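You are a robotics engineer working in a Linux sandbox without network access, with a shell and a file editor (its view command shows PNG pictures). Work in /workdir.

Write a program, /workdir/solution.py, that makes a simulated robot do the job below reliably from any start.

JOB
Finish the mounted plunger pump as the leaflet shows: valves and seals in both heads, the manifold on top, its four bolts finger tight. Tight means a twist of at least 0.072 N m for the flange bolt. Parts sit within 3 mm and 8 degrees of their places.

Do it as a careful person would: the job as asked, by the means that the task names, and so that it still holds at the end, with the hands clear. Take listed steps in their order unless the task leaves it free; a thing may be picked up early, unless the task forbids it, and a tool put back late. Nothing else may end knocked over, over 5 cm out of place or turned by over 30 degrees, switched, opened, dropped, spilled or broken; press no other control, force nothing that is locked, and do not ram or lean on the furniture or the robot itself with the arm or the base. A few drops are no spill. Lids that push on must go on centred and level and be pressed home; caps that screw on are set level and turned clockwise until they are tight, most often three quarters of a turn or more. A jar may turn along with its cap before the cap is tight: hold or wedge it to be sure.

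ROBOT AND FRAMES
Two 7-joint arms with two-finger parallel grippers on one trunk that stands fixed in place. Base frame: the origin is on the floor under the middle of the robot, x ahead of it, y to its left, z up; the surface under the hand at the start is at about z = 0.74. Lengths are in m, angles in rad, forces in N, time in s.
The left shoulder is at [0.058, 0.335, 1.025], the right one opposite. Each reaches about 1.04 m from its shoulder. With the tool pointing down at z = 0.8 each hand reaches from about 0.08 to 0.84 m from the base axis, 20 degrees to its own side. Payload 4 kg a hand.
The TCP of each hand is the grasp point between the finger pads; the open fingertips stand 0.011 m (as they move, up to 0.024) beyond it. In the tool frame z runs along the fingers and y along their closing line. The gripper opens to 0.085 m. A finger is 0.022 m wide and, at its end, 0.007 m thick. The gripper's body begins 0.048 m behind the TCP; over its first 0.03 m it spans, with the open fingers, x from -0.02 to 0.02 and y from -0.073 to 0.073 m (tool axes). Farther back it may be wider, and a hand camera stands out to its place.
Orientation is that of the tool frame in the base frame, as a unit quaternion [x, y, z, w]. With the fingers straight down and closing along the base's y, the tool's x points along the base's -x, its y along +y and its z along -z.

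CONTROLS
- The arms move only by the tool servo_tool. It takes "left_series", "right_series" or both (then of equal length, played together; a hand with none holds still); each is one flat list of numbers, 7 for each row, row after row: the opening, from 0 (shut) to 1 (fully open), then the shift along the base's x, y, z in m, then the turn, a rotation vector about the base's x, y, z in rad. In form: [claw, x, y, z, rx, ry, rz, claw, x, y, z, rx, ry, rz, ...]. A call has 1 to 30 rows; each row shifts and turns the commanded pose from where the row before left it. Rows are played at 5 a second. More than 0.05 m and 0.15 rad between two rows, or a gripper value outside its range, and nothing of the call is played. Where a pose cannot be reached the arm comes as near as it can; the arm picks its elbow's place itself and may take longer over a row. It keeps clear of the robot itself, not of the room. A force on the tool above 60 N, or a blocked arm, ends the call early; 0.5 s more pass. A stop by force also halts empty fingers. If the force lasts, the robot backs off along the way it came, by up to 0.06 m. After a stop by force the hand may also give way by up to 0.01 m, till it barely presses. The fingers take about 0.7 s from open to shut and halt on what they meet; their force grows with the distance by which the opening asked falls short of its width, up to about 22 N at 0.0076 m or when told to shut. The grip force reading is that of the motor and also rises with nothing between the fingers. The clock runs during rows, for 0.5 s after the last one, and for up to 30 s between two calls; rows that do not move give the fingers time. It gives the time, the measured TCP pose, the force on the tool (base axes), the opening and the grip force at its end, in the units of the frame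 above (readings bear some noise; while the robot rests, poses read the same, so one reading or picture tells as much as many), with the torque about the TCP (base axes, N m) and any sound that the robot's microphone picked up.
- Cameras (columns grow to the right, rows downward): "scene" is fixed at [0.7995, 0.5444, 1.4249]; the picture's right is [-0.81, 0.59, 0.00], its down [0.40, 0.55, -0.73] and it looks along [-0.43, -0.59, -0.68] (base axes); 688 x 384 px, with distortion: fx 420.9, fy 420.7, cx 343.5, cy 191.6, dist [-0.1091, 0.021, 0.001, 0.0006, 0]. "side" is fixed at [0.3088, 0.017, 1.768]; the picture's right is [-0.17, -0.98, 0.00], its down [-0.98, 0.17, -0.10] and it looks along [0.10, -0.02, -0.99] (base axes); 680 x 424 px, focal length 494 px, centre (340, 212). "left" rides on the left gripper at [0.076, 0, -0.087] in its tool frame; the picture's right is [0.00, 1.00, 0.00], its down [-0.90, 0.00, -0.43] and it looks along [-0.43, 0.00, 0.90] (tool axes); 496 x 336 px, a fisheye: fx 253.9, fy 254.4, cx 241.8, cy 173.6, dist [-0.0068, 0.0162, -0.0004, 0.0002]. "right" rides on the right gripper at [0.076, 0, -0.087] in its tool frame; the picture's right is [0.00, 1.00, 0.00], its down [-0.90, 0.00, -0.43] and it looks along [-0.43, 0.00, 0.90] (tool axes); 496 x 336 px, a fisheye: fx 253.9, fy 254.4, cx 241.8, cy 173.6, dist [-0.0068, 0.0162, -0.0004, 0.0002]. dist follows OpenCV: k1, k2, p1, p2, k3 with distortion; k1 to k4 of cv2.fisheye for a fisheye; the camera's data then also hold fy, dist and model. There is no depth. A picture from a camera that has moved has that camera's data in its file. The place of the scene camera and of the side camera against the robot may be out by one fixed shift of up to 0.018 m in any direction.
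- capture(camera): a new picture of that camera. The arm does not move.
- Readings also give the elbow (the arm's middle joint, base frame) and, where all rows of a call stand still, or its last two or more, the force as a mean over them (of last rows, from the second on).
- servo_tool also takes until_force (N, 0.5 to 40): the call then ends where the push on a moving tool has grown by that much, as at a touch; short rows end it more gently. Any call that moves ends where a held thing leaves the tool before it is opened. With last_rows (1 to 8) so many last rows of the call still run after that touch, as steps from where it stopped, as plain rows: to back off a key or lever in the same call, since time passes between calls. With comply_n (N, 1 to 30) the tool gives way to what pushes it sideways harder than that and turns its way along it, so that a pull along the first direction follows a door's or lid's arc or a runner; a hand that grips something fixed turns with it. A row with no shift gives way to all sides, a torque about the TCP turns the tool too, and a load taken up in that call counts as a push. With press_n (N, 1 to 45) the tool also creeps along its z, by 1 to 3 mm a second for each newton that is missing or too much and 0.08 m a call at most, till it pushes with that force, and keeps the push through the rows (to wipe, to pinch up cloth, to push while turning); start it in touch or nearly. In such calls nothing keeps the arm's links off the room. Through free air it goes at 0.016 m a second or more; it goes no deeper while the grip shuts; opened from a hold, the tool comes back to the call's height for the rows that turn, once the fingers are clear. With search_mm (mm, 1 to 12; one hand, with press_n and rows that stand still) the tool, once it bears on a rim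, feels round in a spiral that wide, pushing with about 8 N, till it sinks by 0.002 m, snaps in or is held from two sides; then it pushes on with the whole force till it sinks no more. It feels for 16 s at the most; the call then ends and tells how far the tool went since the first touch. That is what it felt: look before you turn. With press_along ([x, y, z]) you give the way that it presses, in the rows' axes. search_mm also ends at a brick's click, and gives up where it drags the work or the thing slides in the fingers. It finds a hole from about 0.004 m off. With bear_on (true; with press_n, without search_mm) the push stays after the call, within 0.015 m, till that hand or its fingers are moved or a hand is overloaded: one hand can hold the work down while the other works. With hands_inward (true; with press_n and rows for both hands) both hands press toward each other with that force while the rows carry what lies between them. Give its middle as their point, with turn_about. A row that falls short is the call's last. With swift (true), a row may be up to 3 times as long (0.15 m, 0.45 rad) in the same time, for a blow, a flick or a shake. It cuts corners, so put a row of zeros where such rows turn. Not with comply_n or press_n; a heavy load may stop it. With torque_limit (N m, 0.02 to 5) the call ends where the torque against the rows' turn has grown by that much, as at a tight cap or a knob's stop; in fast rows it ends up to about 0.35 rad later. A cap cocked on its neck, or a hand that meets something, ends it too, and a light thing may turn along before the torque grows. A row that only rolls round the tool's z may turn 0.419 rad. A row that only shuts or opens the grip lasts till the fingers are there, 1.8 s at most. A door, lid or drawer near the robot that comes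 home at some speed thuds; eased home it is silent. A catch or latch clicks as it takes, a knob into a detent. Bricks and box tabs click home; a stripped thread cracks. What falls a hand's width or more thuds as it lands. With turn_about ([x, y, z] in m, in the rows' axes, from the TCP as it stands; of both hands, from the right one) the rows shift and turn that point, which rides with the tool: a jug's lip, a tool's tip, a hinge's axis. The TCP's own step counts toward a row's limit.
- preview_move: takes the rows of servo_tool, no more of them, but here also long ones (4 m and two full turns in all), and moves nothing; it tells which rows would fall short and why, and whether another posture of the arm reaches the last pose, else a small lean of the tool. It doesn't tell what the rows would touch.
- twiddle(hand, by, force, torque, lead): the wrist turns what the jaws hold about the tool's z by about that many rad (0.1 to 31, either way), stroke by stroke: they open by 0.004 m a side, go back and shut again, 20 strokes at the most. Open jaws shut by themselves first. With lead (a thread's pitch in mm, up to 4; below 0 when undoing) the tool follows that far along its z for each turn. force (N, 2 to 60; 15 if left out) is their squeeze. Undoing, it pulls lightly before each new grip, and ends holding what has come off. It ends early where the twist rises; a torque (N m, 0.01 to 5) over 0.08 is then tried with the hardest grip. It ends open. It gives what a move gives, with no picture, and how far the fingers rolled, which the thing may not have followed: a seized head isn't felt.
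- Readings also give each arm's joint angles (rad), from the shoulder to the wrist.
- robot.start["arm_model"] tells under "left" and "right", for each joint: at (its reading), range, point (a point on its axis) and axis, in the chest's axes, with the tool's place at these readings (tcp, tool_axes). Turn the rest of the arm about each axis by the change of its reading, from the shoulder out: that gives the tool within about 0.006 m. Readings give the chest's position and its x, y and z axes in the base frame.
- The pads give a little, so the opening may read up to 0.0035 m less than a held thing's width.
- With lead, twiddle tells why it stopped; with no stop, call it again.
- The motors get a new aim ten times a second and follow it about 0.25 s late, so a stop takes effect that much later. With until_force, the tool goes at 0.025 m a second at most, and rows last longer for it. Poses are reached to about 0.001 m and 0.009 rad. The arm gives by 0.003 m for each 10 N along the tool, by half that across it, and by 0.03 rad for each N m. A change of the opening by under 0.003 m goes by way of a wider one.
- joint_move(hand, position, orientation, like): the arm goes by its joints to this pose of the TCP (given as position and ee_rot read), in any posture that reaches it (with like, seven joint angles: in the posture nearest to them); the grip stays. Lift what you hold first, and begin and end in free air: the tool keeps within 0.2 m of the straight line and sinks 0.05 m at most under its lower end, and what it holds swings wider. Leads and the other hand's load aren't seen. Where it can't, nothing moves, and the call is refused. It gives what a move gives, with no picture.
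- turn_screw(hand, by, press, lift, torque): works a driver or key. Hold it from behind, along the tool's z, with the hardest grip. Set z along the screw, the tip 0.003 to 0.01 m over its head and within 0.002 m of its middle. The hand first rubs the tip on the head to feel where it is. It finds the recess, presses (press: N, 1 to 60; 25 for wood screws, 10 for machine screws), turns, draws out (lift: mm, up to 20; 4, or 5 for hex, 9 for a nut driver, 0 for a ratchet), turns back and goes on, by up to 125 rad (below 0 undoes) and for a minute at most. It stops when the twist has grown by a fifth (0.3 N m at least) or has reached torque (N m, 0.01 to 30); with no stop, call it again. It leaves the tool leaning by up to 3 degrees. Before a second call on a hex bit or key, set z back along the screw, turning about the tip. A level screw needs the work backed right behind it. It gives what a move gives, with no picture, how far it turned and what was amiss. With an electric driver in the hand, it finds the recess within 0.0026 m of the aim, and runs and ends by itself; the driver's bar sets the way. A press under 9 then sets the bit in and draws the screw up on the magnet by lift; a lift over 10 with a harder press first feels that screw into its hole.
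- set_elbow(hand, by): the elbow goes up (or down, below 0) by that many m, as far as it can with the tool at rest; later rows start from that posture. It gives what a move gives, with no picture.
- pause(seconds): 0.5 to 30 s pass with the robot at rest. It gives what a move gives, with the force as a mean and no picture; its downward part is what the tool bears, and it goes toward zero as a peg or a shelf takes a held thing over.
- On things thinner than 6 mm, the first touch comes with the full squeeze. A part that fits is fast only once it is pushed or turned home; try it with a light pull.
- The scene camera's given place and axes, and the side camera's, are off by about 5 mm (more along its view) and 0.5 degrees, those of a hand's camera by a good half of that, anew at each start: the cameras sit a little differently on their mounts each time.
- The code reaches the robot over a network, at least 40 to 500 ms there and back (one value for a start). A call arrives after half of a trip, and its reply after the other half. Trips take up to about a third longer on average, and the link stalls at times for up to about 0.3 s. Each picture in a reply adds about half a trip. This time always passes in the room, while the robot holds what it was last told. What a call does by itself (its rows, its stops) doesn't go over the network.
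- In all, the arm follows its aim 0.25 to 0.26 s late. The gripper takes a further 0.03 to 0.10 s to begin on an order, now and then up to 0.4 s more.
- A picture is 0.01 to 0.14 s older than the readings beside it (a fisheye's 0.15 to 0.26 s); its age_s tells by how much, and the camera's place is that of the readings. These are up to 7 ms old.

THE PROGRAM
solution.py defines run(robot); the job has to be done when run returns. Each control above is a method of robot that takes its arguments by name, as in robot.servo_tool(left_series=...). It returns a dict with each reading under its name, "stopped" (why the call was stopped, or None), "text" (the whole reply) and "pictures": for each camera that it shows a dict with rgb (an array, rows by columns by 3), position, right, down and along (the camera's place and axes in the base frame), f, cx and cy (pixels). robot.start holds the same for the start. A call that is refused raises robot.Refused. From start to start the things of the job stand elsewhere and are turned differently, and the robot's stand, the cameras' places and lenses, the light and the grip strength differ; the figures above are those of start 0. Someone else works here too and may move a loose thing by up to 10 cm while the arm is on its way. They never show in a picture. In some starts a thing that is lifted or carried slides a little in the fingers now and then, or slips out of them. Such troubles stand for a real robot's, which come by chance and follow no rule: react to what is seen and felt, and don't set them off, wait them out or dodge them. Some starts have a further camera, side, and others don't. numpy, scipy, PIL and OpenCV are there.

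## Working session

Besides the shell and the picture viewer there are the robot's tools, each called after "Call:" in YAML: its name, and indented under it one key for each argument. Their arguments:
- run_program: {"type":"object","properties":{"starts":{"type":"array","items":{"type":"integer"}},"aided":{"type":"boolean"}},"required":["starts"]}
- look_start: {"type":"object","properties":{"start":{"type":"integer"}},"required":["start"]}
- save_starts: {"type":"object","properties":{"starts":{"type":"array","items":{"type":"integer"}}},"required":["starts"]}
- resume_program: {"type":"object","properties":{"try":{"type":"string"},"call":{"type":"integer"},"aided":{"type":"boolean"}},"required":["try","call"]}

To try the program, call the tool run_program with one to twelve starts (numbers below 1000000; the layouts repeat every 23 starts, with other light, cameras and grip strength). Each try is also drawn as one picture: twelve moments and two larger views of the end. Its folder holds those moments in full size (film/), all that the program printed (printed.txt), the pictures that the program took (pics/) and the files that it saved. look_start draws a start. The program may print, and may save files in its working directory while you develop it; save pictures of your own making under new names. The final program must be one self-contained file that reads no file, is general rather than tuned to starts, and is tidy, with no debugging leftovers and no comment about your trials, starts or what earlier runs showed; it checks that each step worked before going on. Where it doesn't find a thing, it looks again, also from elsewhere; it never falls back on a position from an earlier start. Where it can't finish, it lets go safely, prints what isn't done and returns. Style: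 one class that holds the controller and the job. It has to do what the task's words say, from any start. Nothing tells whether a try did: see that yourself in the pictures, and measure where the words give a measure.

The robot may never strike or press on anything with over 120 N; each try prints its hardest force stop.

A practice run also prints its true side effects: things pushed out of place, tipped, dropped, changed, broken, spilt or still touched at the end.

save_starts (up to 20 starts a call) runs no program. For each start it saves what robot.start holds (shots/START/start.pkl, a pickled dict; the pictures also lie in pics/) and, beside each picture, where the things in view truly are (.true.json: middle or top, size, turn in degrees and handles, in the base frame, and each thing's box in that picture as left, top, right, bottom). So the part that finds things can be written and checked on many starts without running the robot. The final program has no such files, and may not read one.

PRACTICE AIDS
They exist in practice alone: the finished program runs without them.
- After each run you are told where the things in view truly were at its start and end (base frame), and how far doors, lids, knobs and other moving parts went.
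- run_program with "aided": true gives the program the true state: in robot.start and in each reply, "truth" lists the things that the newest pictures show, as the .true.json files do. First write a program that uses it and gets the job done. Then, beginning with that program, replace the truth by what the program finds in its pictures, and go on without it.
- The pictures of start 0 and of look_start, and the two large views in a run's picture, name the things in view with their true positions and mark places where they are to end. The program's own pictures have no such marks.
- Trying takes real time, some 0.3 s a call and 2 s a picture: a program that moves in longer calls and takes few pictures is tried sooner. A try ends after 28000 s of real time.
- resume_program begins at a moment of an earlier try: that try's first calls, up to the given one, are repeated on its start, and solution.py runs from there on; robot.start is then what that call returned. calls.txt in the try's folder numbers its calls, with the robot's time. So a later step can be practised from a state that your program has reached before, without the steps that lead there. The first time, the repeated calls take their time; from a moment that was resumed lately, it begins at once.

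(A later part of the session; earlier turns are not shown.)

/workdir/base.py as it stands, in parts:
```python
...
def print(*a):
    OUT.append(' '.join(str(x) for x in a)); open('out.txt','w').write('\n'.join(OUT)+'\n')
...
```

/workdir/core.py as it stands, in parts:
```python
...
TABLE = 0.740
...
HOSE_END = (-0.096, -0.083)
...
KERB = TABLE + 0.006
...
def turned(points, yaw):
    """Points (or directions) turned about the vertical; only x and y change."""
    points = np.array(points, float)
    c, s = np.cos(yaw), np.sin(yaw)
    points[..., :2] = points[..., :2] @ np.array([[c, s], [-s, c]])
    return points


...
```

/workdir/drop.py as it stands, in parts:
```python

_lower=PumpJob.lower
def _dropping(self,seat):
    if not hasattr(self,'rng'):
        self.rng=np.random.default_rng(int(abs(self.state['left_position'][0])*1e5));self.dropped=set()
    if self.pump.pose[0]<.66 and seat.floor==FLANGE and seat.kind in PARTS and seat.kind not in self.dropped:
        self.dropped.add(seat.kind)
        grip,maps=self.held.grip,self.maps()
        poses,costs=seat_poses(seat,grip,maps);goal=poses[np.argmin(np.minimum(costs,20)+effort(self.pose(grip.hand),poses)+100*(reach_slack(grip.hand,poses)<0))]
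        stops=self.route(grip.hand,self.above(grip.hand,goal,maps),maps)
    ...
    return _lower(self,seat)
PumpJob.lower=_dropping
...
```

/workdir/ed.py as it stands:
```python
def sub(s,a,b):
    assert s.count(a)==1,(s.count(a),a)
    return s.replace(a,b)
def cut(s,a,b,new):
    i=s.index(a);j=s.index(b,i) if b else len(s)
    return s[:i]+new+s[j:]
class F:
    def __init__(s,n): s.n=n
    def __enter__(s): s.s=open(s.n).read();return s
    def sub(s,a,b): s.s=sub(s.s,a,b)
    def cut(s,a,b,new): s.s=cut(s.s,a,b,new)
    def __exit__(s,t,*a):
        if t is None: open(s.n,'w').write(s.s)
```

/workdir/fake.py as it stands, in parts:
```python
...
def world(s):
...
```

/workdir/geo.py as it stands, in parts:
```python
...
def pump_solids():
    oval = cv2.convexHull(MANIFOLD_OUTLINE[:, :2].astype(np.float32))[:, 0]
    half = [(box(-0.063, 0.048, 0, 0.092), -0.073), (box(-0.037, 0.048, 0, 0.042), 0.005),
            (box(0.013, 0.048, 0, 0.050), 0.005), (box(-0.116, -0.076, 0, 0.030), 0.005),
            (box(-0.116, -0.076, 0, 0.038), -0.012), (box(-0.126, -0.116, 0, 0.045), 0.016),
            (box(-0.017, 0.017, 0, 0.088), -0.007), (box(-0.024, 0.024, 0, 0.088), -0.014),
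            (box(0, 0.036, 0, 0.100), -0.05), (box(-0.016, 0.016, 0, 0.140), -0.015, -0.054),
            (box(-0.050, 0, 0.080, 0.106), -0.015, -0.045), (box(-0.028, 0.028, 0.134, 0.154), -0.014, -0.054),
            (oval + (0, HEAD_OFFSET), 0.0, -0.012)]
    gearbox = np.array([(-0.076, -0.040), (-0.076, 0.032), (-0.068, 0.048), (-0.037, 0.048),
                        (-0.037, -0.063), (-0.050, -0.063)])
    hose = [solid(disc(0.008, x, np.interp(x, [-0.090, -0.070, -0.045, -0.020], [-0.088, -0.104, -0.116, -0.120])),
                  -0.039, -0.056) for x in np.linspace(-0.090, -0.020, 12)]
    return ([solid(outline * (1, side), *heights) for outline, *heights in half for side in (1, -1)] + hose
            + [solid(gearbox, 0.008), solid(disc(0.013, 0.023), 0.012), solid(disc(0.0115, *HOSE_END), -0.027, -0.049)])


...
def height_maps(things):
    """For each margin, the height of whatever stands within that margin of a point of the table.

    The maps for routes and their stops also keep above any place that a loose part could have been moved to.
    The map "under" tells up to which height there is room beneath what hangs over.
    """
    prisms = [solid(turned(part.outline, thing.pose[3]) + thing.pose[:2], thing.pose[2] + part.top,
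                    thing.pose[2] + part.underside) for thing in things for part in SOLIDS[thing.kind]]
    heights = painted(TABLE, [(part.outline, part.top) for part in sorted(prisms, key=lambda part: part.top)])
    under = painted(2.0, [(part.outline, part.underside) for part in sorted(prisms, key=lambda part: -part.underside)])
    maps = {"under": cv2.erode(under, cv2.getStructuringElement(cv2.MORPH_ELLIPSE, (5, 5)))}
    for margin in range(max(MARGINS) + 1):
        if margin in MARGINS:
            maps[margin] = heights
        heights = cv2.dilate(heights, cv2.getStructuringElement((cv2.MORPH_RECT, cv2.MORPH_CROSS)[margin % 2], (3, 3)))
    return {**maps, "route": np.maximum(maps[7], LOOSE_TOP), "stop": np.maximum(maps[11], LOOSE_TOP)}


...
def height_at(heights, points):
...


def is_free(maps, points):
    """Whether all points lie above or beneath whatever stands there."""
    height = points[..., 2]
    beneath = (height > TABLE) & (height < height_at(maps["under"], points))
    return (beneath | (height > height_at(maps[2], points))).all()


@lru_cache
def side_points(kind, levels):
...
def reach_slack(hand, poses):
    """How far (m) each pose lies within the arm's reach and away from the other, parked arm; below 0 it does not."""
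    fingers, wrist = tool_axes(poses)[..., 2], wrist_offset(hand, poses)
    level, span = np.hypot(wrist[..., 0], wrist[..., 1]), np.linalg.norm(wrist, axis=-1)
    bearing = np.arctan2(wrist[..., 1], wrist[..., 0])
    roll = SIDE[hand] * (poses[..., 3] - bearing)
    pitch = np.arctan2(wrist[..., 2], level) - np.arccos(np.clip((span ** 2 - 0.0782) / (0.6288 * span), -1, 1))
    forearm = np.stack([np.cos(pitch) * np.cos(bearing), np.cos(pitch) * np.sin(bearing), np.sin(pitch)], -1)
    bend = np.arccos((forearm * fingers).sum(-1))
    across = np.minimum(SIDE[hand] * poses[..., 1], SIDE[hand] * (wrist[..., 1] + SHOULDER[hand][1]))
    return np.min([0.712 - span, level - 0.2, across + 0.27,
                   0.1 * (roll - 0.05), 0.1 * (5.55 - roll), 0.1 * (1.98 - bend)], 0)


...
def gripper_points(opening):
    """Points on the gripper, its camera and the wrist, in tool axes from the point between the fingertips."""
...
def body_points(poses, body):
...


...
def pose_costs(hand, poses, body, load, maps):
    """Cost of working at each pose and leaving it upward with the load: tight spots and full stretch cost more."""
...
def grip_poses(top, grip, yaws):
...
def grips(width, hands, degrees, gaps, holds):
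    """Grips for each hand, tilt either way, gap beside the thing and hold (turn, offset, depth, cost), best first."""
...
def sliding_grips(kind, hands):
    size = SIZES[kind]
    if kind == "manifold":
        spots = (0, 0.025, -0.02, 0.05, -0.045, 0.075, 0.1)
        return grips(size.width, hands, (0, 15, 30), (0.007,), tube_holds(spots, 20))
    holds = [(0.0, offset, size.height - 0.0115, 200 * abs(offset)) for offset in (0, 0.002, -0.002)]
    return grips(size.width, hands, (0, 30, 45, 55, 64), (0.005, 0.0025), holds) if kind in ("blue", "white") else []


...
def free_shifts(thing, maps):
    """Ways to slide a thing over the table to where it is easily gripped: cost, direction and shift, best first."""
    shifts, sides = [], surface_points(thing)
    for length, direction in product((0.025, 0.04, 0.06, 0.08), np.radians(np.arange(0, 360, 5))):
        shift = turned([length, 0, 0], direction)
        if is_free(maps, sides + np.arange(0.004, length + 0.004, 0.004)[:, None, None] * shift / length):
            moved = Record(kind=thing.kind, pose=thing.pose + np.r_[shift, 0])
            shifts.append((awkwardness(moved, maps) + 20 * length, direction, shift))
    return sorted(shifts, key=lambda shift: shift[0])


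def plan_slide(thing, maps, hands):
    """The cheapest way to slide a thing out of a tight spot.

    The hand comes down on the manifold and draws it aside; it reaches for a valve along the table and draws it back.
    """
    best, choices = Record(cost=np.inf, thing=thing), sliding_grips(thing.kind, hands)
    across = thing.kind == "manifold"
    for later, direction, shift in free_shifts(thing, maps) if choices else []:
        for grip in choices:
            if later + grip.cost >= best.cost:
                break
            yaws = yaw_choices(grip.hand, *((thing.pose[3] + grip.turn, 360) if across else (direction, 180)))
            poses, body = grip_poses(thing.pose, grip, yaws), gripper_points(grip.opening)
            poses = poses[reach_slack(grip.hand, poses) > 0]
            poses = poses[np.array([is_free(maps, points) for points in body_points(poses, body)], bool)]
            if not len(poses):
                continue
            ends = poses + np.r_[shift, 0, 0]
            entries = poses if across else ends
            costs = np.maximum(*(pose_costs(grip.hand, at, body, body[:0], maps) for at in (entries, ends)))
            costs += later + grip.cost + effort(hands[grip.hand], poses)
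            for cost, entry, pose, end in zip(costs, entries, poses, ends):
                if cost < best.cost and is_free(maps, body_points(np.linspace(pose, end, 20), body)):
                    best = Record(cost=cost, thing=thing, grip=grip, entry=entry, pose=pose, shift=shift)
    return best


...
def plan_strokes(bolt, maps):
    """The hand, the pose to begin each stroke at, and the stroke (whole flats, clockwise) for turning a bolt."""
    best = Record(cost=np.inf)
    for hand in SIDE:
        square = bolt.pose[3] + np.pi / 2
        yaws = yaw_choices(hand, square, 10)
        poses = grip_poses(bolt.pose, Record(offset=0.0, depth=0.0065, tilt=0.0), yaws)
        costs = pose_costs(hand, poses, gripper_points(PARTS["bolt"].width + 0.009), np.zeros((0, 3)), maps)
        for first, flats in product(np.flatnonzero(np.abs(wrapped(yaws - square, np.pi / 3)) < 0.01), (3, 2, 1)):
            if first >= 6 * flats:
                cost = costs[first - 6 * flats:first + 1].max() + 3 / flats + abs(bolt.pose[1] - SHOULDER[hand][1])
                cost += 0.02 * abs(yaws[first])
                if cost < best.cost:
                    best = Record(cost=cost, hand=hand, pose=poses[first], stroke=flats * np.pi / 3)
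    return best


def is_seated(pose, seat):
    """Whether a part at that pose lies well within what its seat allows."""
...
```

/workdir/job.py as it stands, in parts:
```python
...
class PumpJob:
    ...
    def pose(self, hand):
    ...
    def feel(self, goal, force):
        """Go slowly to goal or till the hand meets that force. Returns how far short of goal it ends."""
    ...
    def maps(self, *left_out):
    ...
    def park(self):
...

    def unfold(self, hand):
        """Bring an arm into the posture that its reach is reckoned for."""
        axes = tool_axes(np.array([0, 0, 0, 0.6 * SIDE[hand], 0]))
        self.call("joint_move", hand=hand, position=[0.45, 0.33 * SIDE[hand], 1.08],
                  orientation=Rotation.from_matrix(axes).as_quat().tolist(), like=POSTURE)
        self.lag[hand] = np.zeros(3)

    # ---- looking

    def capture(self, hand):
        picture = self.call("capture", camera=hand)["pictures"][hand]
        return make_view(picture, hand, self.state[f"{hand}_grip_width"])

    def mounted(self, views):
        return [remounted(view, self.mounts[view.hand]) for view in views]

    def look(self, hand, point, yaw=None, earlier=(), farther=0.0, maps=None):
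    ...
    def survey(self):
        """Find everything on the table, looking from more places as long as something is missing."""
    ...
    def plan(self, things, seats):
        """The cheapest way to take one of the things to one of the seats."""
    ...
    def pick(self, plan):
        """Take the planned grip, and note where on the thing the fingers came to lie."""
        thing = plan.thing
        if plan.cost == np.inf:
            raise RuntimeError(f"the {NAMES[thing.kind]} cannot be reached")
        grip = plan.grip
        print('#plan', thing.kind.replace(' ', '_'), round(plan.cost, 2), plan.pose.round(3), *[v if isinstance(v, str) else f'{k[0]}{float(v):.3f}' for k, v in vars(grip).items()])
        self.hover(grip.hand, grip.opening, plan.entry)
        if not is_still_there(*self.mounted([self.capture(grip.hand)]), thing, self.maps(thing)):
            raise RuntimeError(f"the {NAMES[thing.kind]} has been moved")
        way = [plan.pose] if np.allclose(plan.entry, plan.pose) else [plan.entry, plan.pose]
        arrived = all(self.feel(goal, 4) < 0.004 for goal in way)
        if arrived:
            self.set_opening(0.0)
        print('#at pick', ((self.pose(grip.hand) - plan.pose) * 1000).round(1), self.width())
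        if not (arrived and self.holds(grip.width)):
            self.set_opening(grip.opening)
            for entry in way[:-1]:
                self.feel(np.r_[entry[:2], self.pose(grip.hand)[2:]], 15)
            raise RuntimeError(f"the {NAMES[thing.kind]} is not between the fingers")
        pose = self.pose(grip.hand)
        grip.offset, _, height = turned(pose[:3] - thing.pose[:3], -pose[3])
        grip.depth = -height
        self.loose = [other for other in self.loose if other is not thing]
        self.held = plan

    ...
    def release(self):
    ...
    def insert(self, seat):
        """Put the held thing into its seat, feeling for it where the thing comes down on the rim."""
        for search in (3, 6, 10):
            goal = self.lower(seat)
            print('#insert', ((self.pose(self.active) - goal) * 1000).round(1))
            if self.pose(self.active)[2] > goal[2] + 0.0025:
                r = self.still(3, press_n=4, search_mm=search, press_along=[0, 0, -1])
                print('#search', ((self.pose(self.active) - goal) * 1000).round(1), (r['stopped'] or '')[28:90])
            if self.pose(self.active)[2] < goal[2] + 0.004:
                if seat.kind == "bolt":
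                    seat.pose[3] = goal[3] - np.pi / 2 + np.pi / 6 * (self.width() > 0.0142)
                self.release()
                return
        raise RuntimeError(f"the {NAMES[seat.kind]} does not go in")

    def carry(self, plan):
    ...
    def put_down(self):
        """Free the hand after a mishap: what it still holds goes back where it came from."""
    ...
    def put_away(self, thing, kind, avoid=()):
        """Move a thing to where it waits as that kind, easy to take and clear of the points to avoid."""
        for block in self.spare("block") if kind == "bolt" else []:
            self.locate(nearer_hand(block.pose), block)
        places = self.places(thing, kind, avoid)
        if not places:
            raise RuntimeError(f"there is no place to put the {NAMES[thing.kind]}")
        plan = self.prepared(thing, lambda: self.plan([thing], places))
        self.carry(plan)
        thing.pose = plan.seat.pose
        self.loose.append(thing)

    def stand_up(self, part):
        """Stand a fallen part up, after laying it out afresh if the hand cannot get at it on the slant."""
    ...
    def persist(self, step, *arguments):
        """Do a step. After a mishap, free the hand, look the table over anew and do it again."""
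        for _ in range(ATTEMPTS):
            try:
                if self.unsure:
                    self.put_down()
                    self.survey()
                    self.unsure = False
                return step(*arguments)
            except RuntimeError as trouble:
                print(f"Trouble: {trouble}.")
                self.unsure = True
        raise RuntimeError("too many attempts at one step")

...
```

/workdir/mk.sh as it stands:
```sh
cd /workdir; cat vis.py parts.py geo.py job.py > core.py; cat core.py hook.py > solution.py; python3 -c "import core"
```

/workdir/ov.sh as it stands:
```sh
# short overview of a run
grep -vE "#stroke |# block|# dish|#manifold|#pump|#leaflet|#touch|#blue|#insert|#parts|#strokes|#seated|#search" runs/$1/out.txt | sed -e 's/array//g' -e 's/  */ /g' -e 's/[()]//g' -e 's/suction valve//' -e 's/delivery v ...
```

View /tmp/a.png

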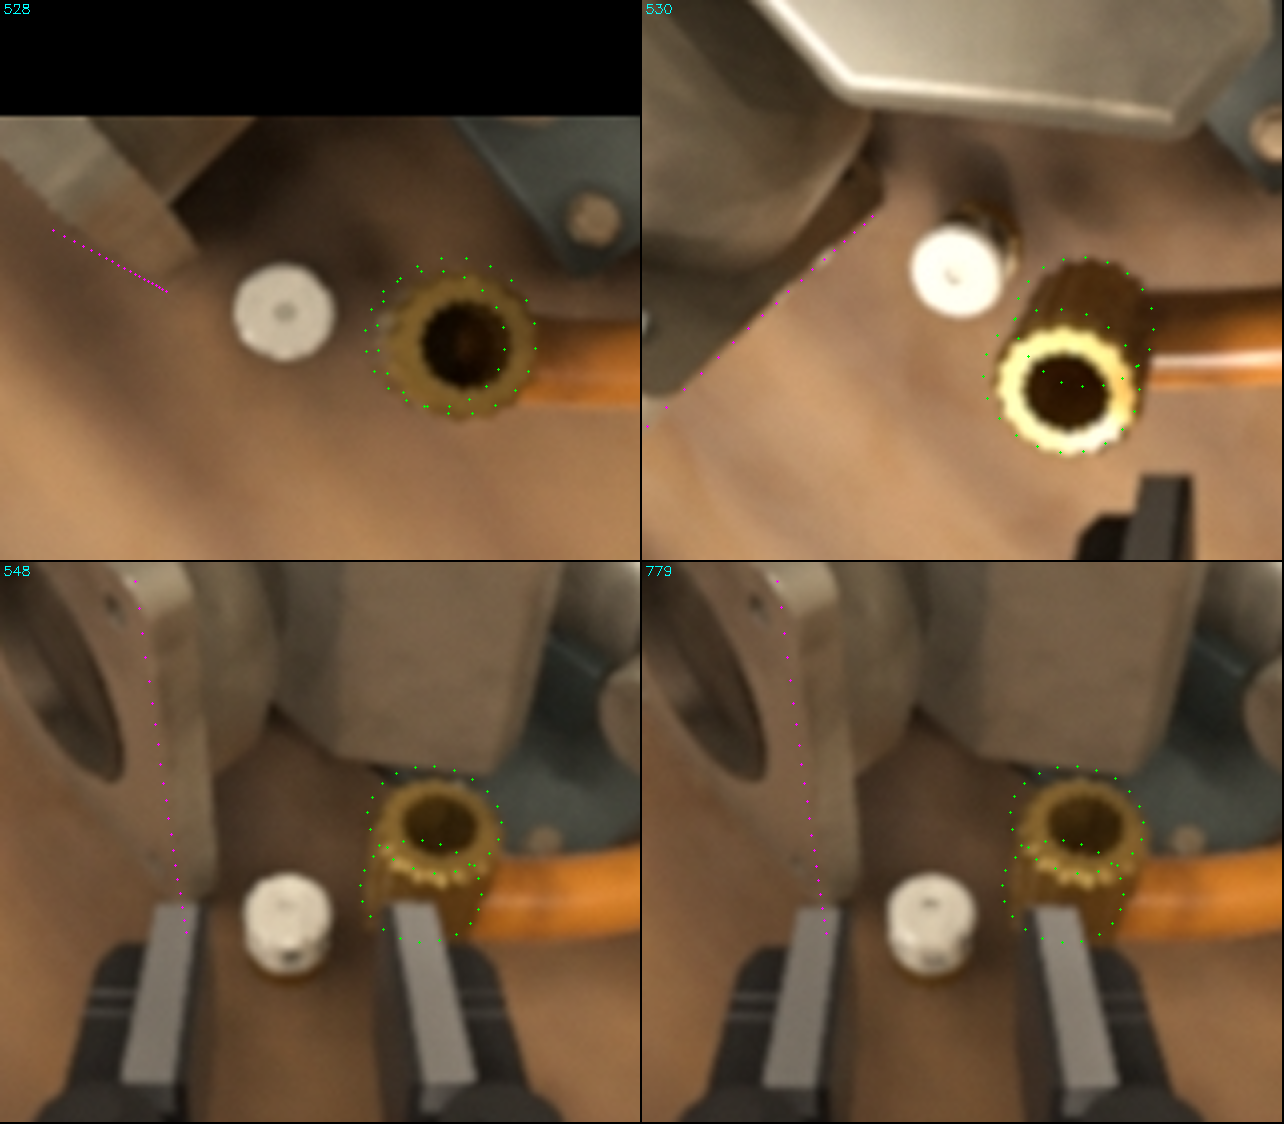

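```bash
cd /workdir && cat > e3.py <<'EOF'
from ed import F
with F('geo.py') as f:
    f.sub('*HOSE_END), -0.027, -0.049)','*HOSE_END), -0.027, -0.055)')
    f.sub('''np.min([0.712 - span, level - 0.2, across + 0.27,''','''np.min([0.712 - span, span - 0.255, level - 0.2, across + 0.27,''')
    f.cut('def is_free','@lru_cache','''def leeway(maps, points):
    """How far all points stay above or beneath whatever stands there; below 0 one of them does not."""
    height = points[..., 2]
    beneath = np.where(height > TABLE, height_at(maps["under"], points) - height, -1)
    return np.maximum(beneath, height - height_at(maps[2], points)).min()


''')
    f.sub('''        if is_free(maps, sides + np.arange(0.004, length + 0.004, 0.004)[:, None, None] * shift / length):''',
          '''        if leeway(maps, sides + np.arange(0.004, length + 0.004, 0.004)[:, None, None] * shift / length) > 0:''')
    f.sub('''    holds = [(0.0, offset, size.height - 0.0115, 200 * abs(offset)) for offset in (0, 0.002, -0.002)]
    return grips(size.width, hands, (0, 30, 45, 55, 64), (0.005, 0.0025), holds) if kind in ("blue", "white") else []
''','''    holds = [(0.0, 0.0, size.height - 0.0115, 0.0)] if kind in ("blue", "white") else []
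    return grips(size.width, hands, (45, 55, 64, 71), (0.005, 0.0025), holds)
''')
    f.sub('''            poses = poses[np.array([is_free(maps, points) for points in body_points(poses, body)], bool)]''',
          '''            poses = poses[np.array([leeway(maps, points) > 0 for points in body_points(poses, body)], bool)]''')
    f.sub('''                if cost < best.cost and is_free(maps, body_points(np.linspace(pose, end, 20), body)):
                    best =''','''                if cost < best.cost:
                    way = np.linspace(pose, end, 20)
                    snug, wide = (leeway(maps, body_points(way, gripper_points(grip.opening + more))) for more in (0, 0.003))
                    cost += 1000 * max(0.004 - snug, 0) + (wide < 0) if snug > 0 else np.inf
                if cost < best.cost:
                    best =''')
with F('job.py') as f:
    f.sub('''        way = [plan.pose] if np.allclose(plan.entry, plan.pose) else [plan.entry, plan.pose]
        arrived = all(self.feel(goal, 4) < 0.004 for goal in way)
''','''        sideways = not np.allclose(plan.entry, plan.pose)
        arrived = self.feel(plan.entry, 4) < 0.004 and (not sideways or self.feel(plan.pose, 10) < 0.003)
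''')
    f.sub('''            for entry in way[:-1]:
                self.feel(np.r_[entry[:2], self.pose(grip.hand)[2:]], 15)
''','''            if sideways:
                self.feel(np.r_[plan.entry[:2], self.pose(grip.hand)[2:]], 15)
''')
    f.sub('''    # ---- looking
''','''    def untwist(self):
        """Unfold the working arm if its wrist has flipped over, as it may when the hand leans far outward."""
        if abs(self.state[f"{self.active}_joint angles"][4]) > 1.6:
            self.park()
            self.unfold(self.active)

    # ---- looking
''')
    f.sub('''        self.release()
        self.loose.append(thing)
''','''        self.release()
        self.loose.append(thing)
        self.untwist()
''')
    f.sub('''        thing.pose = plan.seat.pose
        self.loose.append(thing)
''','''        thing.pose = plan.seat.pose
        self.loose.append(thing)
        self.untwist()
''')
    f.sub('''                    self.put_down()
                    self.survey()
''','''                    self.put_down()
                    self.untwist()
                    self.survey()
''')
EOF
python3 e3.py && sh mk.sh && time python3 fake.py 1 | cut -c1-200
```

```text
#plan blue 0.09 [ 0.409  0.047  0.75  -1.78   0.   ] right t0.000 t1.571 o0.000 d0.010 w0.015 o0.029 c0.000
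#plan blue 0.79 [ 0.772  0.237  0.75   2.391 -0.14 ] left t-0.140 t1.571 o0.000 d0.010 w0.015 o0.029 c0.698
#plan white 1.39 [ 0.787  0.336  0.75   2.443 -0.262] left t-0.262 t1.571 o0.000 d0.009 w0.017 o0.031 c1.309
#room inf inf [] False
1 169 35 56 ['Trouble: the white delivery valve cannot be reached.'] #room inf inf [] False []
real	0m57.497s
user	0m50.021s
sys	0m1.964s
```

```bash
cd /workdir && cat > t31.py <<'EOF'
from fake import *
T=world(1);T+=[Record(kind="edges", pose=np.r_[T[0].pose[:2],KERB,0]),Record(kind='trunk',pose=np.array([0,0,TABLE,0]))]
th=min((t for t in T if t.kind=='white'),key=lambda t:t.pose[1]);print(th.pose)
maps=height_maps([t for t in T if t.kind in('pump','edges','trunk','leaflet','dish','block')])
S=free_shifts(th,maps);print(sorted({(round(np.degrees(d)),round(c,1)) for c,d,s in S if c<3}))
for tilt in(-64,-71):
  for a in range(10,56,5):
    g=Record(hand='right',tilt=np.radians(tilt),offset=0,depth=.019-.0115,opening=.0218)
    p=grip_poses(th.pose,g,np.radians(a-180))[0];e=p+np.r_[turned([.04,0,0],np.radians(a-180)),0,0]
    way=np.linspace(p,e,20);out=[]
    for more in(0,.003):
        P=body_points(way,gripper_points(g.opening+more)).reshape(-1,3);h=P[:,2]
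        l=np.maximum(np.where(h>TABLE,height_at(maps['under'],P)-h,-1),h-height_at(maps[2],P));i=l.argmin();out+=[round(l[i]*1000,1),((P[i]-[.675,0,0])*1000).round()]
    print(tilt,a,*out,reach_slack('right',p).round(3),pose_costs('right',e[None],gripper_points(g.opening),np.zeros((0,3)),maps))
EOF
python3 t31.py
```

```text
[ 0.563     -0.063      0.759     -1.6231562]
[(160, np.float64(1.2)), (160, np.float64(1.6)), (160, np.float64(1.8)), (165, np.float64(1.2)), (165, np.float64(1.6)), (165, np.float64(1.8)), (170, np.float64(1.1)), (170, np.float64(1.2)), (170, np.float64(1.6)), (175, np.float64(1.1)), (175, np.float64(1.2)), (175, np.float64(1.6)), (180, np.float64(0.8)), (180, np.float64(1.2)), (180, np.float64(1.6)), (185, np.float64(0.8)), (185, np.float64(1.2)), (185, np.float64(1.6)), (190, np.float64(0.8)), (190, np.float64(1.2)), (190, np.float64(1.6)), (195, np.float64(0.8)), (195, np.float64(1.2)), (195, np.float64(1.6)), (200, np.float64(0.8)), (200, np.float64(1.2)), (200, np.float64(1.6)), (205, np.float64(0.8)), (205, np.float64(1.2)), (205, np.float64(1.6)), (210, np.float64(0.8)), (210, np.float64(1.2)), (210, np.float64(1.6)), (215, np.float64(0.8)), (215, np.float64(1.2)), (215, np.float64(1.6)), (220, np.float64(0.8)), (220, np.float64(1.2)), (220, np.float64(1.6)), (225, np.float64(0.8)), (225, np.float64(1.2)), (225, np.float64(1.6)), (230, np.float64(0.8)), (230, np.float64(1.2)), (230, np.float64(1.6)), (235, np.float64(0.8)), (235, np.float64(1.2)), (235, np.float64(1.6)), (240, np.float64(1.1)), (240, np.float64(1.2)), (240, np.float64(1.6)), (245, np.float64(1.1)), (245, np.float64(1.2)), (245, np.float64(1.6)), (250, np.float64(1.1)), (250, np.float64(1.2)), (250, np.float64(1.6)), (255, np.float64(1.1)), (255, np.float64(1.2)), (255, np.float64(1.6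)), (260, np.float64(1.2)), (260, np.float64(1.6)), (260, np.float64(1.8)), (265, np.float64(1.2)), (265, np.float64(1.6)), (265, np.float64(1.8)), (270, np.float64(1.2)), (270, np.float64(1.6)), (270, np.float64(1.8)), (275, np.float64(1.5)), (275, np.float64(1.6)), (280, np.float64(1.6)), (280, np.float64(2.2)), (285, np.float64(1.6)), (290, np.float64(1.6)), (295, np.float64(1.9))]
-64 10 -95.4 [-120.  -46.  742.] -95.4 [-120.  -44.  742.] 0.064 [0.]
-64 15 -95.4 [-121.  -46.  742.] -95.4 [-122.  -45.  742.] 0.057 [0.79740914]
-64 20 -95.4 [-123.  -47.  742.] -95.4 [-123.  -46.  742.] 0.049 [inf]
-64 25 -90.4 [-122.  -47.  747.] -95.4 [-125.  -47.  742.] 0.044 [inf]
-64 30 -85.5 [-121.  -47.  752.] -90.4 [-124.  -47.  747.] 0.044 [inf]
-64 35 -80.6 [-121.  -47.  756.] -85.5 [-123.  -47.  752.] 0.048 [inf]
-64 40 -80.6 [-122.  -47.  756.] -80.6 [-123.  -46.  756.] 0.056 [0.92785724]
-64 45 -75.6 [-122.  -47.  761.] -80.6 [-124.  -47.  756.] 0.063 [0.12668393]
-64 50 -75.6 [-123.  -47.  761.] -75.6 [-124.  -47.  761.] 0.07 [0.]
-64 55 -7.7 [-101.  -96.  774.] -6.0 [-98. -91. 771.] 0.077 [0.]
-71 10 -95.9 [-119.  -46.  741.] -95.9 [-119.  -44.  741.] 0.044 [0.]
-71 15 -95.9 [-120.  -46.  741.] -95.9 [-121.  -45.  741.] 0.036 [0.80915621]
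-71 20 -95.9 [-122.  -47.  741.] -95.9 [-122.  -46.  741.] 0.029 [inf]
-71 25 -90.7 [-121.  -47.  746.] -95.9 [-124.  -46.  741.] 0.024 [inf]
-71 30 -85.5 [-121.  -47.  752.] -90.7 [-124.  -47.  746.] 0.024 [inf]
-71 35 -80.3 [-121.  -47.  757.] -85.5 [-123.  -47.  752.] 0.028 [inf]
-71 40 -75.1 [-121.  -47.  762.] -80.3 [-123.  -47.  757.] 0.034 [0.94574439]
-71 45 -75.1 [-122.  -47.  762.] -75.1 [-124.  -46.  762.] 0.042 [0.10785488]
-71 50 -3.1 [-103.  -93.  769.] -75.1 [-125.  -47.  762.] 0.051 [0.]
-71 55 -3.1 [-101.  -92.  769.] -3.1 [-99. -93. 769.] 0.059 [0.]
```

```bash
cd /workdir && cat > e4.py <<'EOF'
from ed import F
with F('geo.py') as f:
    f.sub('''    maps = {"under": cv2.erode(under, cv2.getStructuringElement(cv2.MORPH_ELLIPSE, (5, 5)))}
''','''    maps = {("under", 0): under, ("under", 2): cv2.erode(under, cv2.getStructuringElement(cv2.MORPH_ELLIPSE, (5, 5)))}
''')
    f.sub('The map "under" tells','The maps "under" tell')
    f.cut('def leeway','@lru_cache','''def leeway(maps, points, margin):
    """How far all points stay above or beneath whatever stands within the margin; below 0 one of them does not."""
    height = points[..., 2]
    beneath = np.where(height > TABLE, height_at(maps["under", margin], points) - height, -1)
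    return np.maximum(beneath, height - height_at(maps[margin], points)).min()


''')
    f.sub('* shift / length) > 0:','* shift / length, 2) > 0:')
    f.sub('''    holds = [(0.0, 0.0, size.height - 0.0115, 0.0)] if kind in ("blue", "white") else []
    return grips(size.width, hands, (45, 55, 64, 71), (0.005, 0.0025), holds)
''','''    holds = [(0.0, offset, size.height - 0.0108, 0.0) for offset in (0.0025, -0.0025) if kind in ("blue", "white")]
    return [grip for grip in grips(size.width, hands, (45, 55, 60), (0.005, 0.002), holds) if grip.offset * grip.tilt < 0]
''')
    f.sub('leeway(maps, points) > 0 for','leeway(maps, points, 0) > 0 for')
    f.sub('''                    way = np.linspace(pose, end, 20)
                    snug, wide = (leeway(maps, body_points(way, gripper_points(grip.opening + more))) for more in (0, 0.003))
                    cost += 1000 * max(0.004 - snug, 0) + (wide < 0) if snug > 0 else np.inf
''','''                    snug, wide = (leeway(maps, body_points(np.linspace(pose, end, 30), body), margin) for margin in (0, 2))
                    cost += 1000 * max(0.003 - snug, 0) + 2 * (wide < 0) if snug > 0 else np.inf
''')
EOF
python3 e4.py && sh mk.sh && cat > t31.py <<'EOF'
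from fake import *
T=world(1);T+=[Record(kind="edges", pose=np.r_[T[0].pose[:2],KERB,0]),Record(kind='trunk',pose=np.array([0,0,TABLE,0]))]
th=min((t for t in T if t.kind=='white'),key=lambda t:t.pose[1]);print(th.pose)
maps=height_maps([t for t in T if t.kind in('pump','edges','trunk','leaflet','dish','block')])
H={'left':np.array([.35,.45,.98,.9,0]),'right':np.array([.5,-.1,.81,-2.3,0])}
p0=th.pose.copy()
for d in((0,0),(1,0),(-1,0),(0,1),(0,-1),(1,1),(-1,1),(1,-1),(-1,-1),(0,2)):
    th.pose=p0+np.r_[d,0,0]/1000;t=time.time();b=plan_slide(th,maps,H)
    print(d,round(b.cost,1),b.cost<99 and (b.grip.hand,np.degrees(b.pose[3:]).round(),b.grip.opening,np.linalg.norm(b.shift).round(3)),round(time.time()-t))
EOF
python3 t31.py
```

```text
[ 0.563     -0.063      0.759     -1.6231562]
(0, 0) 8.0 ('right', array([-160.,  -45.]), 0.0208, np.float64(0.06)) 11
(1, 0) 8.6 ('right', array([-165.,  -55.]), 0.0208, np.float64(0.04)) 11
(-1, 0) 9.2 ('left', array([210., -55.]), 0.0208, np.float64(0.04)) 9
(0, 1) 12.4 ('left', array([215., -60.]), 0.0208, np.float64(0.04)) 7
(0, -1) 7.6 ('right', array([-160.,  -45.]), 0.0208, np.float64(0.04)) 9
(1, 1) 12.7 ('left', array([215., -60.]), 0.0208, np.float64(0.04)) 8
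(-1, 1) 9.8 ('left', array([215., -60.]), 0.0208, np.float64(0.04)) 8
(1, -1) 8.6 ('right', array([-165.,  -55.]), 0.0208, np.float64(0.04)) 8
(-1, -1) 7.6 ('right', array([-160.,  -45.]), 0.0208, np.float64(0.04)) 11
(0, 2) inf False 8
```

```bash
cd /workdir && cat core.py drop.py hook.py > solution.py
```

```text
(no output)
```

Call:
run_program:
  starts: [300,323,308,319]
  aided: true

```text
start 300: the program ran to its end; ended at 1387 s after 562 calls; force stops 0; side effects: none; picture: runs/020_start300/film.png
truly, at the start (base frame, m): blue suction valve middle [0.773, 0.236, 0.75], turned -48.0 degrees; white delivery valve middle [0.787, 0.335, 0.75], turned 95.0 degrees; black port seal middle [0.592, 0.308, 0.753], turned -75.0 degrees; blue suction valve middle [0.409, 0.047, 0.75], turned -2.0 degrees; white delivery valve middle [0.563, -0.063, 0.75], turned -93.0 degrees; black port seal middle [0.58, 0.353, 0.753], turned -75.0 degrees; delivery manifold middle [0.488, -0.001, 0.764], turned -91.0 degrees; flange bolt middle [0.554, -0.187, 0.761], turned 48.0 degrees; flange bolt middle [0.417, -0.059, 0.761], turned -97.0 degrees; flange bolt middle [0.612, -0.181, 0.761], turned -111.0 degrees; flange bolt middle [0.571, -0.101, 0.761], turned -90.0 degrees; drilled bolt block middle [0.605, -0.3, 0.754], turned -90.0 degrees; red valve dish middle [0.548, 0.32, 0.746], turned -75.0 degrees
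truly, at the end (base frame, m): blue suction valve middle [0.675, 0.121, 0.803], turned -54.0 degrees; white delivery valve middle [0.675, -0.121, 0.822], turned 161.0 degrees; black port seal middle [0.675, -0.121, 0.823], turned -79.0 degrees; blue suction valve middle [0.675, -0.121, 0.803], turned 8.0 degrees; white delivery valve middle [0.675, 0.121, 0.822], turned -92.0 degrees; black port seal middle [0.675, 0.121, 0.823], turned -70.0 degrees; delivery manifold middle [0.675, -0.017, 0.845], turned -90.0 degrees; flange bolt middle [0.702, -0.121, 0.833], turned 26.0 degrees; flange bolt middle [0.648, -0.121, 0.833], turned -122.0 degrees; flange bolt middle [0.702, 0.121, 0.833], turned -123.0 degrees; flange bolt middle [0.648, 0.121, 0.833], turned -102.0 degrees; red valve dish middle [0.548, 0.32, 0.746], turned -75.0 degrees; drilled bolt block middle [0.605, -0.3, 0.754], turned -90.0 degrees
[ 1381.1] The pump is finished.

start 323: the program ran to its end; ended at 1164 s after 494 calls; force stops 0; side effects: none; picture: runs/020_start323/film.png
truly, at the start (base frame, m): blue suction valve middle [0.773, 0.236, 0.75], turned -48.0 degrees; white delivery valve middle [0.787, 0.335, 0.75], turned 95.0 degrees; black port seal middle [0.592, 0.308, 0.753], turned -75.0 degrees; blue suction valve middle [0.409, 0.047, 0.75], turned -2.0 degrees; white delivery valve middle [0.563, -0.063, 0.75], turned -93.0 degrees; black port seal middle [0.58, 0.353, 0.753], turned -75.0 degrees; delivery manifold middle [0.488, -0.001, 0.764], turned -91.0 degrees; flange bolt middle [0.554, -0.187, 0.761], turned 48.0 degrees; flange bolt middle [0.417, -0.059, 0.761], turned -97.0 degrees; flange bolt middle [0.612, -0.181, 0.761], turned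 -111.0 degrees; flange bolt middle [0.571, -0.101, 0.761], turned -90.0 degrees; red valve dish middle [0.548, 0.32, 0.746], turned -75.0 degrees; drilled bolt block middle [0.605, -0.3, 0.754], turned -90.0 degrees
truly, at the end (base frame, m): blue suction valve middle [0.675, 0.121, 0.803], turned -64.0 degrees; white delivery valve middle [0.675, -0.121, 0.822], turned 72.0 degrees; black port seal middle [0.675, -0.121, 0.823], turned -81.0 degrees; blue suction valve middle [0.675, -0.121, 0.803], turned 2.0 degrees; black port seal middle [0.675, 0.121, 0.823], turned -76.0 degrees; delivery manifold middle [0.675, -0.017, 0.845], turned -90.0 degrees; flange bolt middle [0.702, -0.121, 0.833], turned 33.0 degrees; flange bolt middle [0.648, -0.121, 0.833], turned -118.0 degrees; flange bolt middle [0.702, 0.121, 0.833], turned -116.0 degrees; flange bolt middle [0.648, 0.121, 0.833], turned -98.0 degrees; red valve dish middle [0.548, 0.321, 0.746], turned -75.0 degrees; drilled bolt block middle [0.605, -0.3, 0.754], turned -90.0 degrees
[ 1159.3] The pump is finished.

start 308: the program ran to its end; ended at 842 s after 357 calls; force stops 0; side effects: none; picture: runs/020_start308/film.png
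truly, at the start (base frame, m): blue suction valve middle [0.563, 0.335, 0.75], turned 141.0 degrees; white delivery valve middle [0.336, 0.325, 0.75], turned -168.0 degrees; black port seal middle [0.485, 0.317, 0.753], turned -90.0 degrees; blue suction valve middle [0.371, 0.085, 0.75], turned -31.0 degrees; white delivery valve middle [0.396, 0.492, 0.75], turned -109.0 degrees; black port seal middle [0.485, 0.363, 0.753], turned -90.0 degrees; delivery manifold middle [0.288, 0.11, 0.764], turned -91.0 degrees; flange bolt middle [0.408, -0.045, 0.761], turned 49.0 degrees; flange bolt middle [0.552, -0.233, 0.761], turned 37.0 degrees; flange bolt middle [0.356, -0.174, 0.761], turned -62.0 degrees; flange bolt middle [0.527, -0.315, 0.761], turned 110.0 degrees; red valve dish middle [0.445, 0.34, 0.746], turned -90.0 degrees; drilled bolt block middle [0.455, -0.25, 0.754], turned -90.0 degrees; pump leaflet middle [0.763, 0.127, 0.873], turned -106.0 degrees
truly, at the end (base frame, m): blue suction valve middle [0.525, 0.171, 0.803], turned 133.0 degrees; white delivery valve middle [0.321, 0.291, 0.749], turned 127.0 degrees; black port seal middle [0.485, 0.317, 0.753], turned -90.0 degrees; blue suction valve middle [0.525, -0.071, 0.803], turned -34.0 degrees; white delivery valve middle [0.525, -0.071, 0.822], turned -109.0 degrees; black port seal middle [0.485, 0.363, 0.753], turned -90.0 degrees; delivery manifold middle [0.288, 0.11, 0.764], turned -91.0 degrees; flange bolt middle [0.408, -0.045, 0.761], turned 49.0 degrees; flange bolt middle [0.552, -0.233, 0.761], turned 37.0 degrees; flange bolt middle [0.356, -0.174, 0.761], turned -62.0 degrees; flange bolt middle [0.527, -0.315, 0.761], turned 110.0 degrees; red valve dish middle [0.445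, 0.34, 0.746], turned -90.0 degrees; drilled bolt block middle [0.455, -0.25, 0.754], turned -90.0 degrees
[  837.4] Not finished (too many attempts at one step). Still to fit: white delivery valve, port seal, port seal, manifold, flange bolt, flange bolt, flange bolt, flange bolt. Bolts not tight: 4.

start 319: the program ran to its end; ended at 1194 s after 494 calls; force stops 0; side effects: none; picture: runs/020_start319/film.png
truly, at the start (base frame, m): blue suction valve middle [0.399, 0.356, 0.75], turned 66.0 degrees; white delivery valve middle [0.418, 0.24, 0.75], turned -60.0 degrees; black port seal middle [0.555, 0.345, 0.753], turned -91.0 degrees; blue suction valve middle [0.487, 0.243, 0.75], turned -134.0 degrees; white delivery valve middle [0.35, 0.344, 0.75], turned -86.0 degrees; black port seal middle [0.556, 0.391, 0.753], turned -91.0 degrees; delivery manifold middle [0.352, 0.135, 0.764], turned -91.0 degrees; flange bolt middle [0.485, -0.03, 0.761], turned -171.0 degrees; flange bolt middle [0.42, -0.142, 0.761], turned -121.0 degrees; flange bolt middle [0.38, -0.123, 0.761], turned -5.0 degrees; flange bolt middle [0.44, -0.105, 0.761], turned 155.0 degrees; red valve dish middle [0.515, 0.369, 0.746], turned -91.0 degrees; pump leaflet middle [0.77, 0.203, 0.873], turned -76.0 degrees; drilled bolt block middle [0.505, -0.2, 0.754], turned -90.0 degrees
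truly, at the end (base frame, m): blue suction valve middle [0.575, 0.221, 0.803], turned 63.0 degrees; white delivery valve middle [0.575, -0.021, 0.822], turned -75.0 degrees; black port seal middle [0.575, -0.021, 0.823], turned -93.0 degrees; white delivery valve middle [0.575, 0.221, 0.822], turned -86.0 degrees; black port seal middle [0.583, 0.394, 0.752], turned -72.0 degrees; delivery manifold middle [0.522, 0.512, 0.764], turned 0.0 degrees; flange bolt middle [0.485, -0.03, 0.761], turned -171.0 degrees; flange bolt middle [0.42, -0.142, 0.761], turned -121.0 degrees; flange bolt middle [0.38, -0.123, 0.761], turned -5.0 degrees; flange bolt middle [0.44, -0.105, 0.761], turned 155.0 degrees; red valve dish middle [0.515, 0.369, 0.746], turned -91.0 degrees; drilled bolt block middle [0.505, -0.2, 0.754], turned -90.0 degrees
[ 1190.9] Not finished (too many attempts at one step). Still to fit: port seal, manifold, flange bolt, flange bolt, flange bolt, flange bolt. Bolts not tight: 4.
```

```bash
cd /workdir; for r in 300 323; do echo "== $r"; sh ov.sh 020_start$r 150| grep "Trouble\|Trying\|room\|slid\|plan white\|plan mani"; done; echo == 308;  sh ov.sh 020_start308 130 | awk -F'[][]' '$2>300' | head -24; echo == 319; sh ov.sh 020_start319 130 | awk -F'[][]' '$2>330' | grep -v "at pick" | head -50
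```

```text
== 300
[ 128.1] Trouble: the blue  is not between the fingers.
[ 253.6] #plan white 1.49 [ 0.787 0.335 0.75 2.967 -0.262] left t-0.262 t1.571 o0.000 d0.009 w0.017 o0.031 c1.309
[ 267.6] Trouble: the left hand did not arrive stopped in row 16 left hand: the held thing left the tool; the commanded pose is now the measured one.
[ 404.8] #plan white 1.46 [ 0.708 0.247 0.749 1.745 -0.262] left t-0.262 t1.571 o0.000 d0.009 w0.017 o0.031 c1.309
[ 449.4] #room inf 10.5 ['manifold'] True
[ 484.8] #plan manifold 5.62 [ 0.488 -0.03 0.75 -1.58 -0.384] right t-0.384 t-1.571 o0.046 d0.014 w0.015 o0.029 c2.400
[ 527.0] #plan white 11.85 [ 0.561 -0.065 0.751 3.752 -1.047] left t-1.047 t0.000 o0.003 d0.008 w0.017 o0.021 c5.986
[ 552.4] #slid [-0.03276608 -0.02294306 0. ] [ 5.31496104e-01 -8.52782067e-02 7.58837507e-01 -6.96296784e-06]
[ 559.3] #plan white 0.39 [ 0.532 -0.086 0.75 3.491 0. ] left t0.000 t1.571 o0.000 d0.009 w0.017 o0.031 c0.000
[ 703.5] #plan manifold 0.9 [ 0.574 0.175 0.75 -2.616 -0.14 ] right t-0.140 t-1.571 o0.038 d0.014 w0.015 o0.029 c0.698
[ 864.5] #room 5.2 5.2 [] False
== 323
[ 118.5] Trouble: the blue  is not between the fingers.
[ 236.1] #plan white 1.49 [ 0.788 0.336 0.749 2.967 -0.262] left t-0.262 t1.571 o0.000 d0.009 w0.017 o0.031 c1.309
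[ 270.6] #room inf 8.7 ['manifold'] True
[ 305.5] #plan manifold 5.62 [ 0.489 -0.029 0.75 -1.583 -0.384] right t-0.384 t-1.571 o0.046 d0.014 w0.015 o0.029 c2.400
[ 344.4] #plan white 9.92 [ 0.561 -0.063 0.751 3.665 -1.047] left t-1.047 t0.000 o0.003 d0.008 w0.017 o0.021 c5.986
[ 374.8] #slid [-0.03464102 -0.02 0. ] [ 5.28825549e-01 -8.16952016e-02 7.59136720e-01 -2.48537586e-05]
[ 381.3] #plan white 0.08 [ 0.528 -0.081 0.75 3.491 0. ] left t0.000 t1.571 o0.000 d0.009 w0.017 o0.031 c0.000
[ 490.8] #plan manifold 0.91 [ 0.574 0.177 0.75 -2.619 -0.14 ] right t-0.140 t-1.571 o0.038 d0.014 w0.015 o0.029 c0.698
[ 648.3] #room 4.9 4.9 [] False
== 308
[ 303.9] #at pick [-0.5 -0.5 -1.2 0. -6. ] 0.017
[ 307.6] #drop white 3 [ 0.334 0.325 0.81 3.142 -0.006]
[ 311.1] Trouble: the white  slipped out of the fingers.
[ 487.1] #located white [ 0.3953, 0.4926, 0.7592, -0. ], [1.5, 0.5, 0.2], 'white'
[ 487.1] #plan white 0.09 [0.395 0.493 0.75 0.873 0. ] left t0.000 t1.571 o0.000 d0.009 w0.017 o0.031 c0.000
[ 495.9] #at pick [-0.5 -0.1 -0. -3.5 7.3] 0.0168
[ 514.6] Trouble: no white  is to be seen.
[ 676.6] Trouble: no white  is to be seen.
[ 837.4] Trouble: no white  is to be seen.
[ 837.4] Not finished too many attempts at one step. Still to fit: white , port seal, port seal, manifold, flange bolt, flange bol
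== 319
[ 331.8] #located fallen blue [0.3841, 0.2973, 0.7548, 5.8469], [0., 1., 0.], 'fallen blue'
[ 331.8] #plan fallen_blue 0.5 [0.384 0.297 0.743 2.705 0. ] left t0.000 t3.142 o0.000 d0.012 w0.015 o0.029 c0.300
[ 359.9] #located fallen blue [0.3561, 0.2653, 0.7548, 4.6251], [ 2., -1., 0.], 'fallen blue'
[ 359.9] #plan fallen_blue 4.3 [0.356 0.265 0.749 4.625 0.663] left t0.663 t0.000 o0.000 d0.006 w0.015 o0.029 c4.166
[ 385.8] #located blue [ 0.3543, 0.2673, 0.76 , -0. ], [0.3, 0.9, 0. ], 'blue'
[ 385.8] #plan blue 0.08 [0.354 0.267 0.75 4.189 0. ] left t0.000 t1.571 o0.000 d0.010 w0.015 o0.029 c0.000
[ 413.8] #located white [ 0.4183, 0.2408, 0.7595, -0. ], [0.8, 0.6, 0.5], 'white'
[ 413.8] #plan white 0.08 [0.418 0.241 0.75 4.189 0. ] left t0.000 t1.571 o0.000 d0.009 w0.017 o0.031 c0.000
[ 426.7] #drop white 5 [0.418 0.24 0.87 4.189 0. ]
[ 429.4] Trouble: the white  slipped out of the fingers.
[ 594.2] #located white [ 3.321e-01, 2.919e-01, 7.594e-01, -1.000e-04], [-0.1, 0.2, 0.4], 'white'
[ 594.2] #plan white 0.08 [0.332 0.292 0.75 1.222 0. ] left t0.000 t1.571 o0.000 d0.009 w0.017 o0.031 c0.000
[ 622.6] #located white [ 0.3504, 0.3444, 0.7595, -0. ], [ 0.2, -0.1, 0.5], 'white'
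[ 622.6] #plan white 0.08 [0.35 0.344 0.75 1.222 0. ] left t0.000 t1.571 o0.000 d0.009 w0.017 o0.031 c0.000
[ 649.6] #located seal [ 0.5567, 0.3918, 0.7549, -0. ], [-0. , 0.5, -1.1], 'seal'
[ 649.6] #plan seal 1.4 [0.557 0.392 0.749 0.96 0. ] left t0.000 t1.571 o0.000 d0.005 w0.025 o0.039 c0.000
[ 661.0] #drop seal 5 [ 0.556 0.393 0.84 0.959 -0.004]
[ 664.1] Trouble: the port seal slipped out of the fingers.
[ 835.8] #located seal [ 5.559e-01, 3.461e-01, 7.549e-01, -1.000e-04], [ 0.5, 1.6, -1.1], 'seal'
[ 835.8] #plan seal 1.09 [0.556 0.346 0.749 2.443 0. ] left t0.000 t1.571 o0.000 d0.005 w0.025 o0.039 c0.000
[ 862.0] Trouble: no port seal is to be seen.
[ 1027.3] Trouble: no port seal is to be seen.
[ 1190.9] Trouble: no port seal is to be seen.
[ 1190.9] Not finished too many attempts at one step. Still to fit: port seal, manifold, flange bolt, flange bolt, flange bolt, fl
```

```bash
cd /workdir && sh mk.sh && mkdir -p v2 && cp vis.py parts.py geo.py job.py v2/
```

```text
(no output)
```

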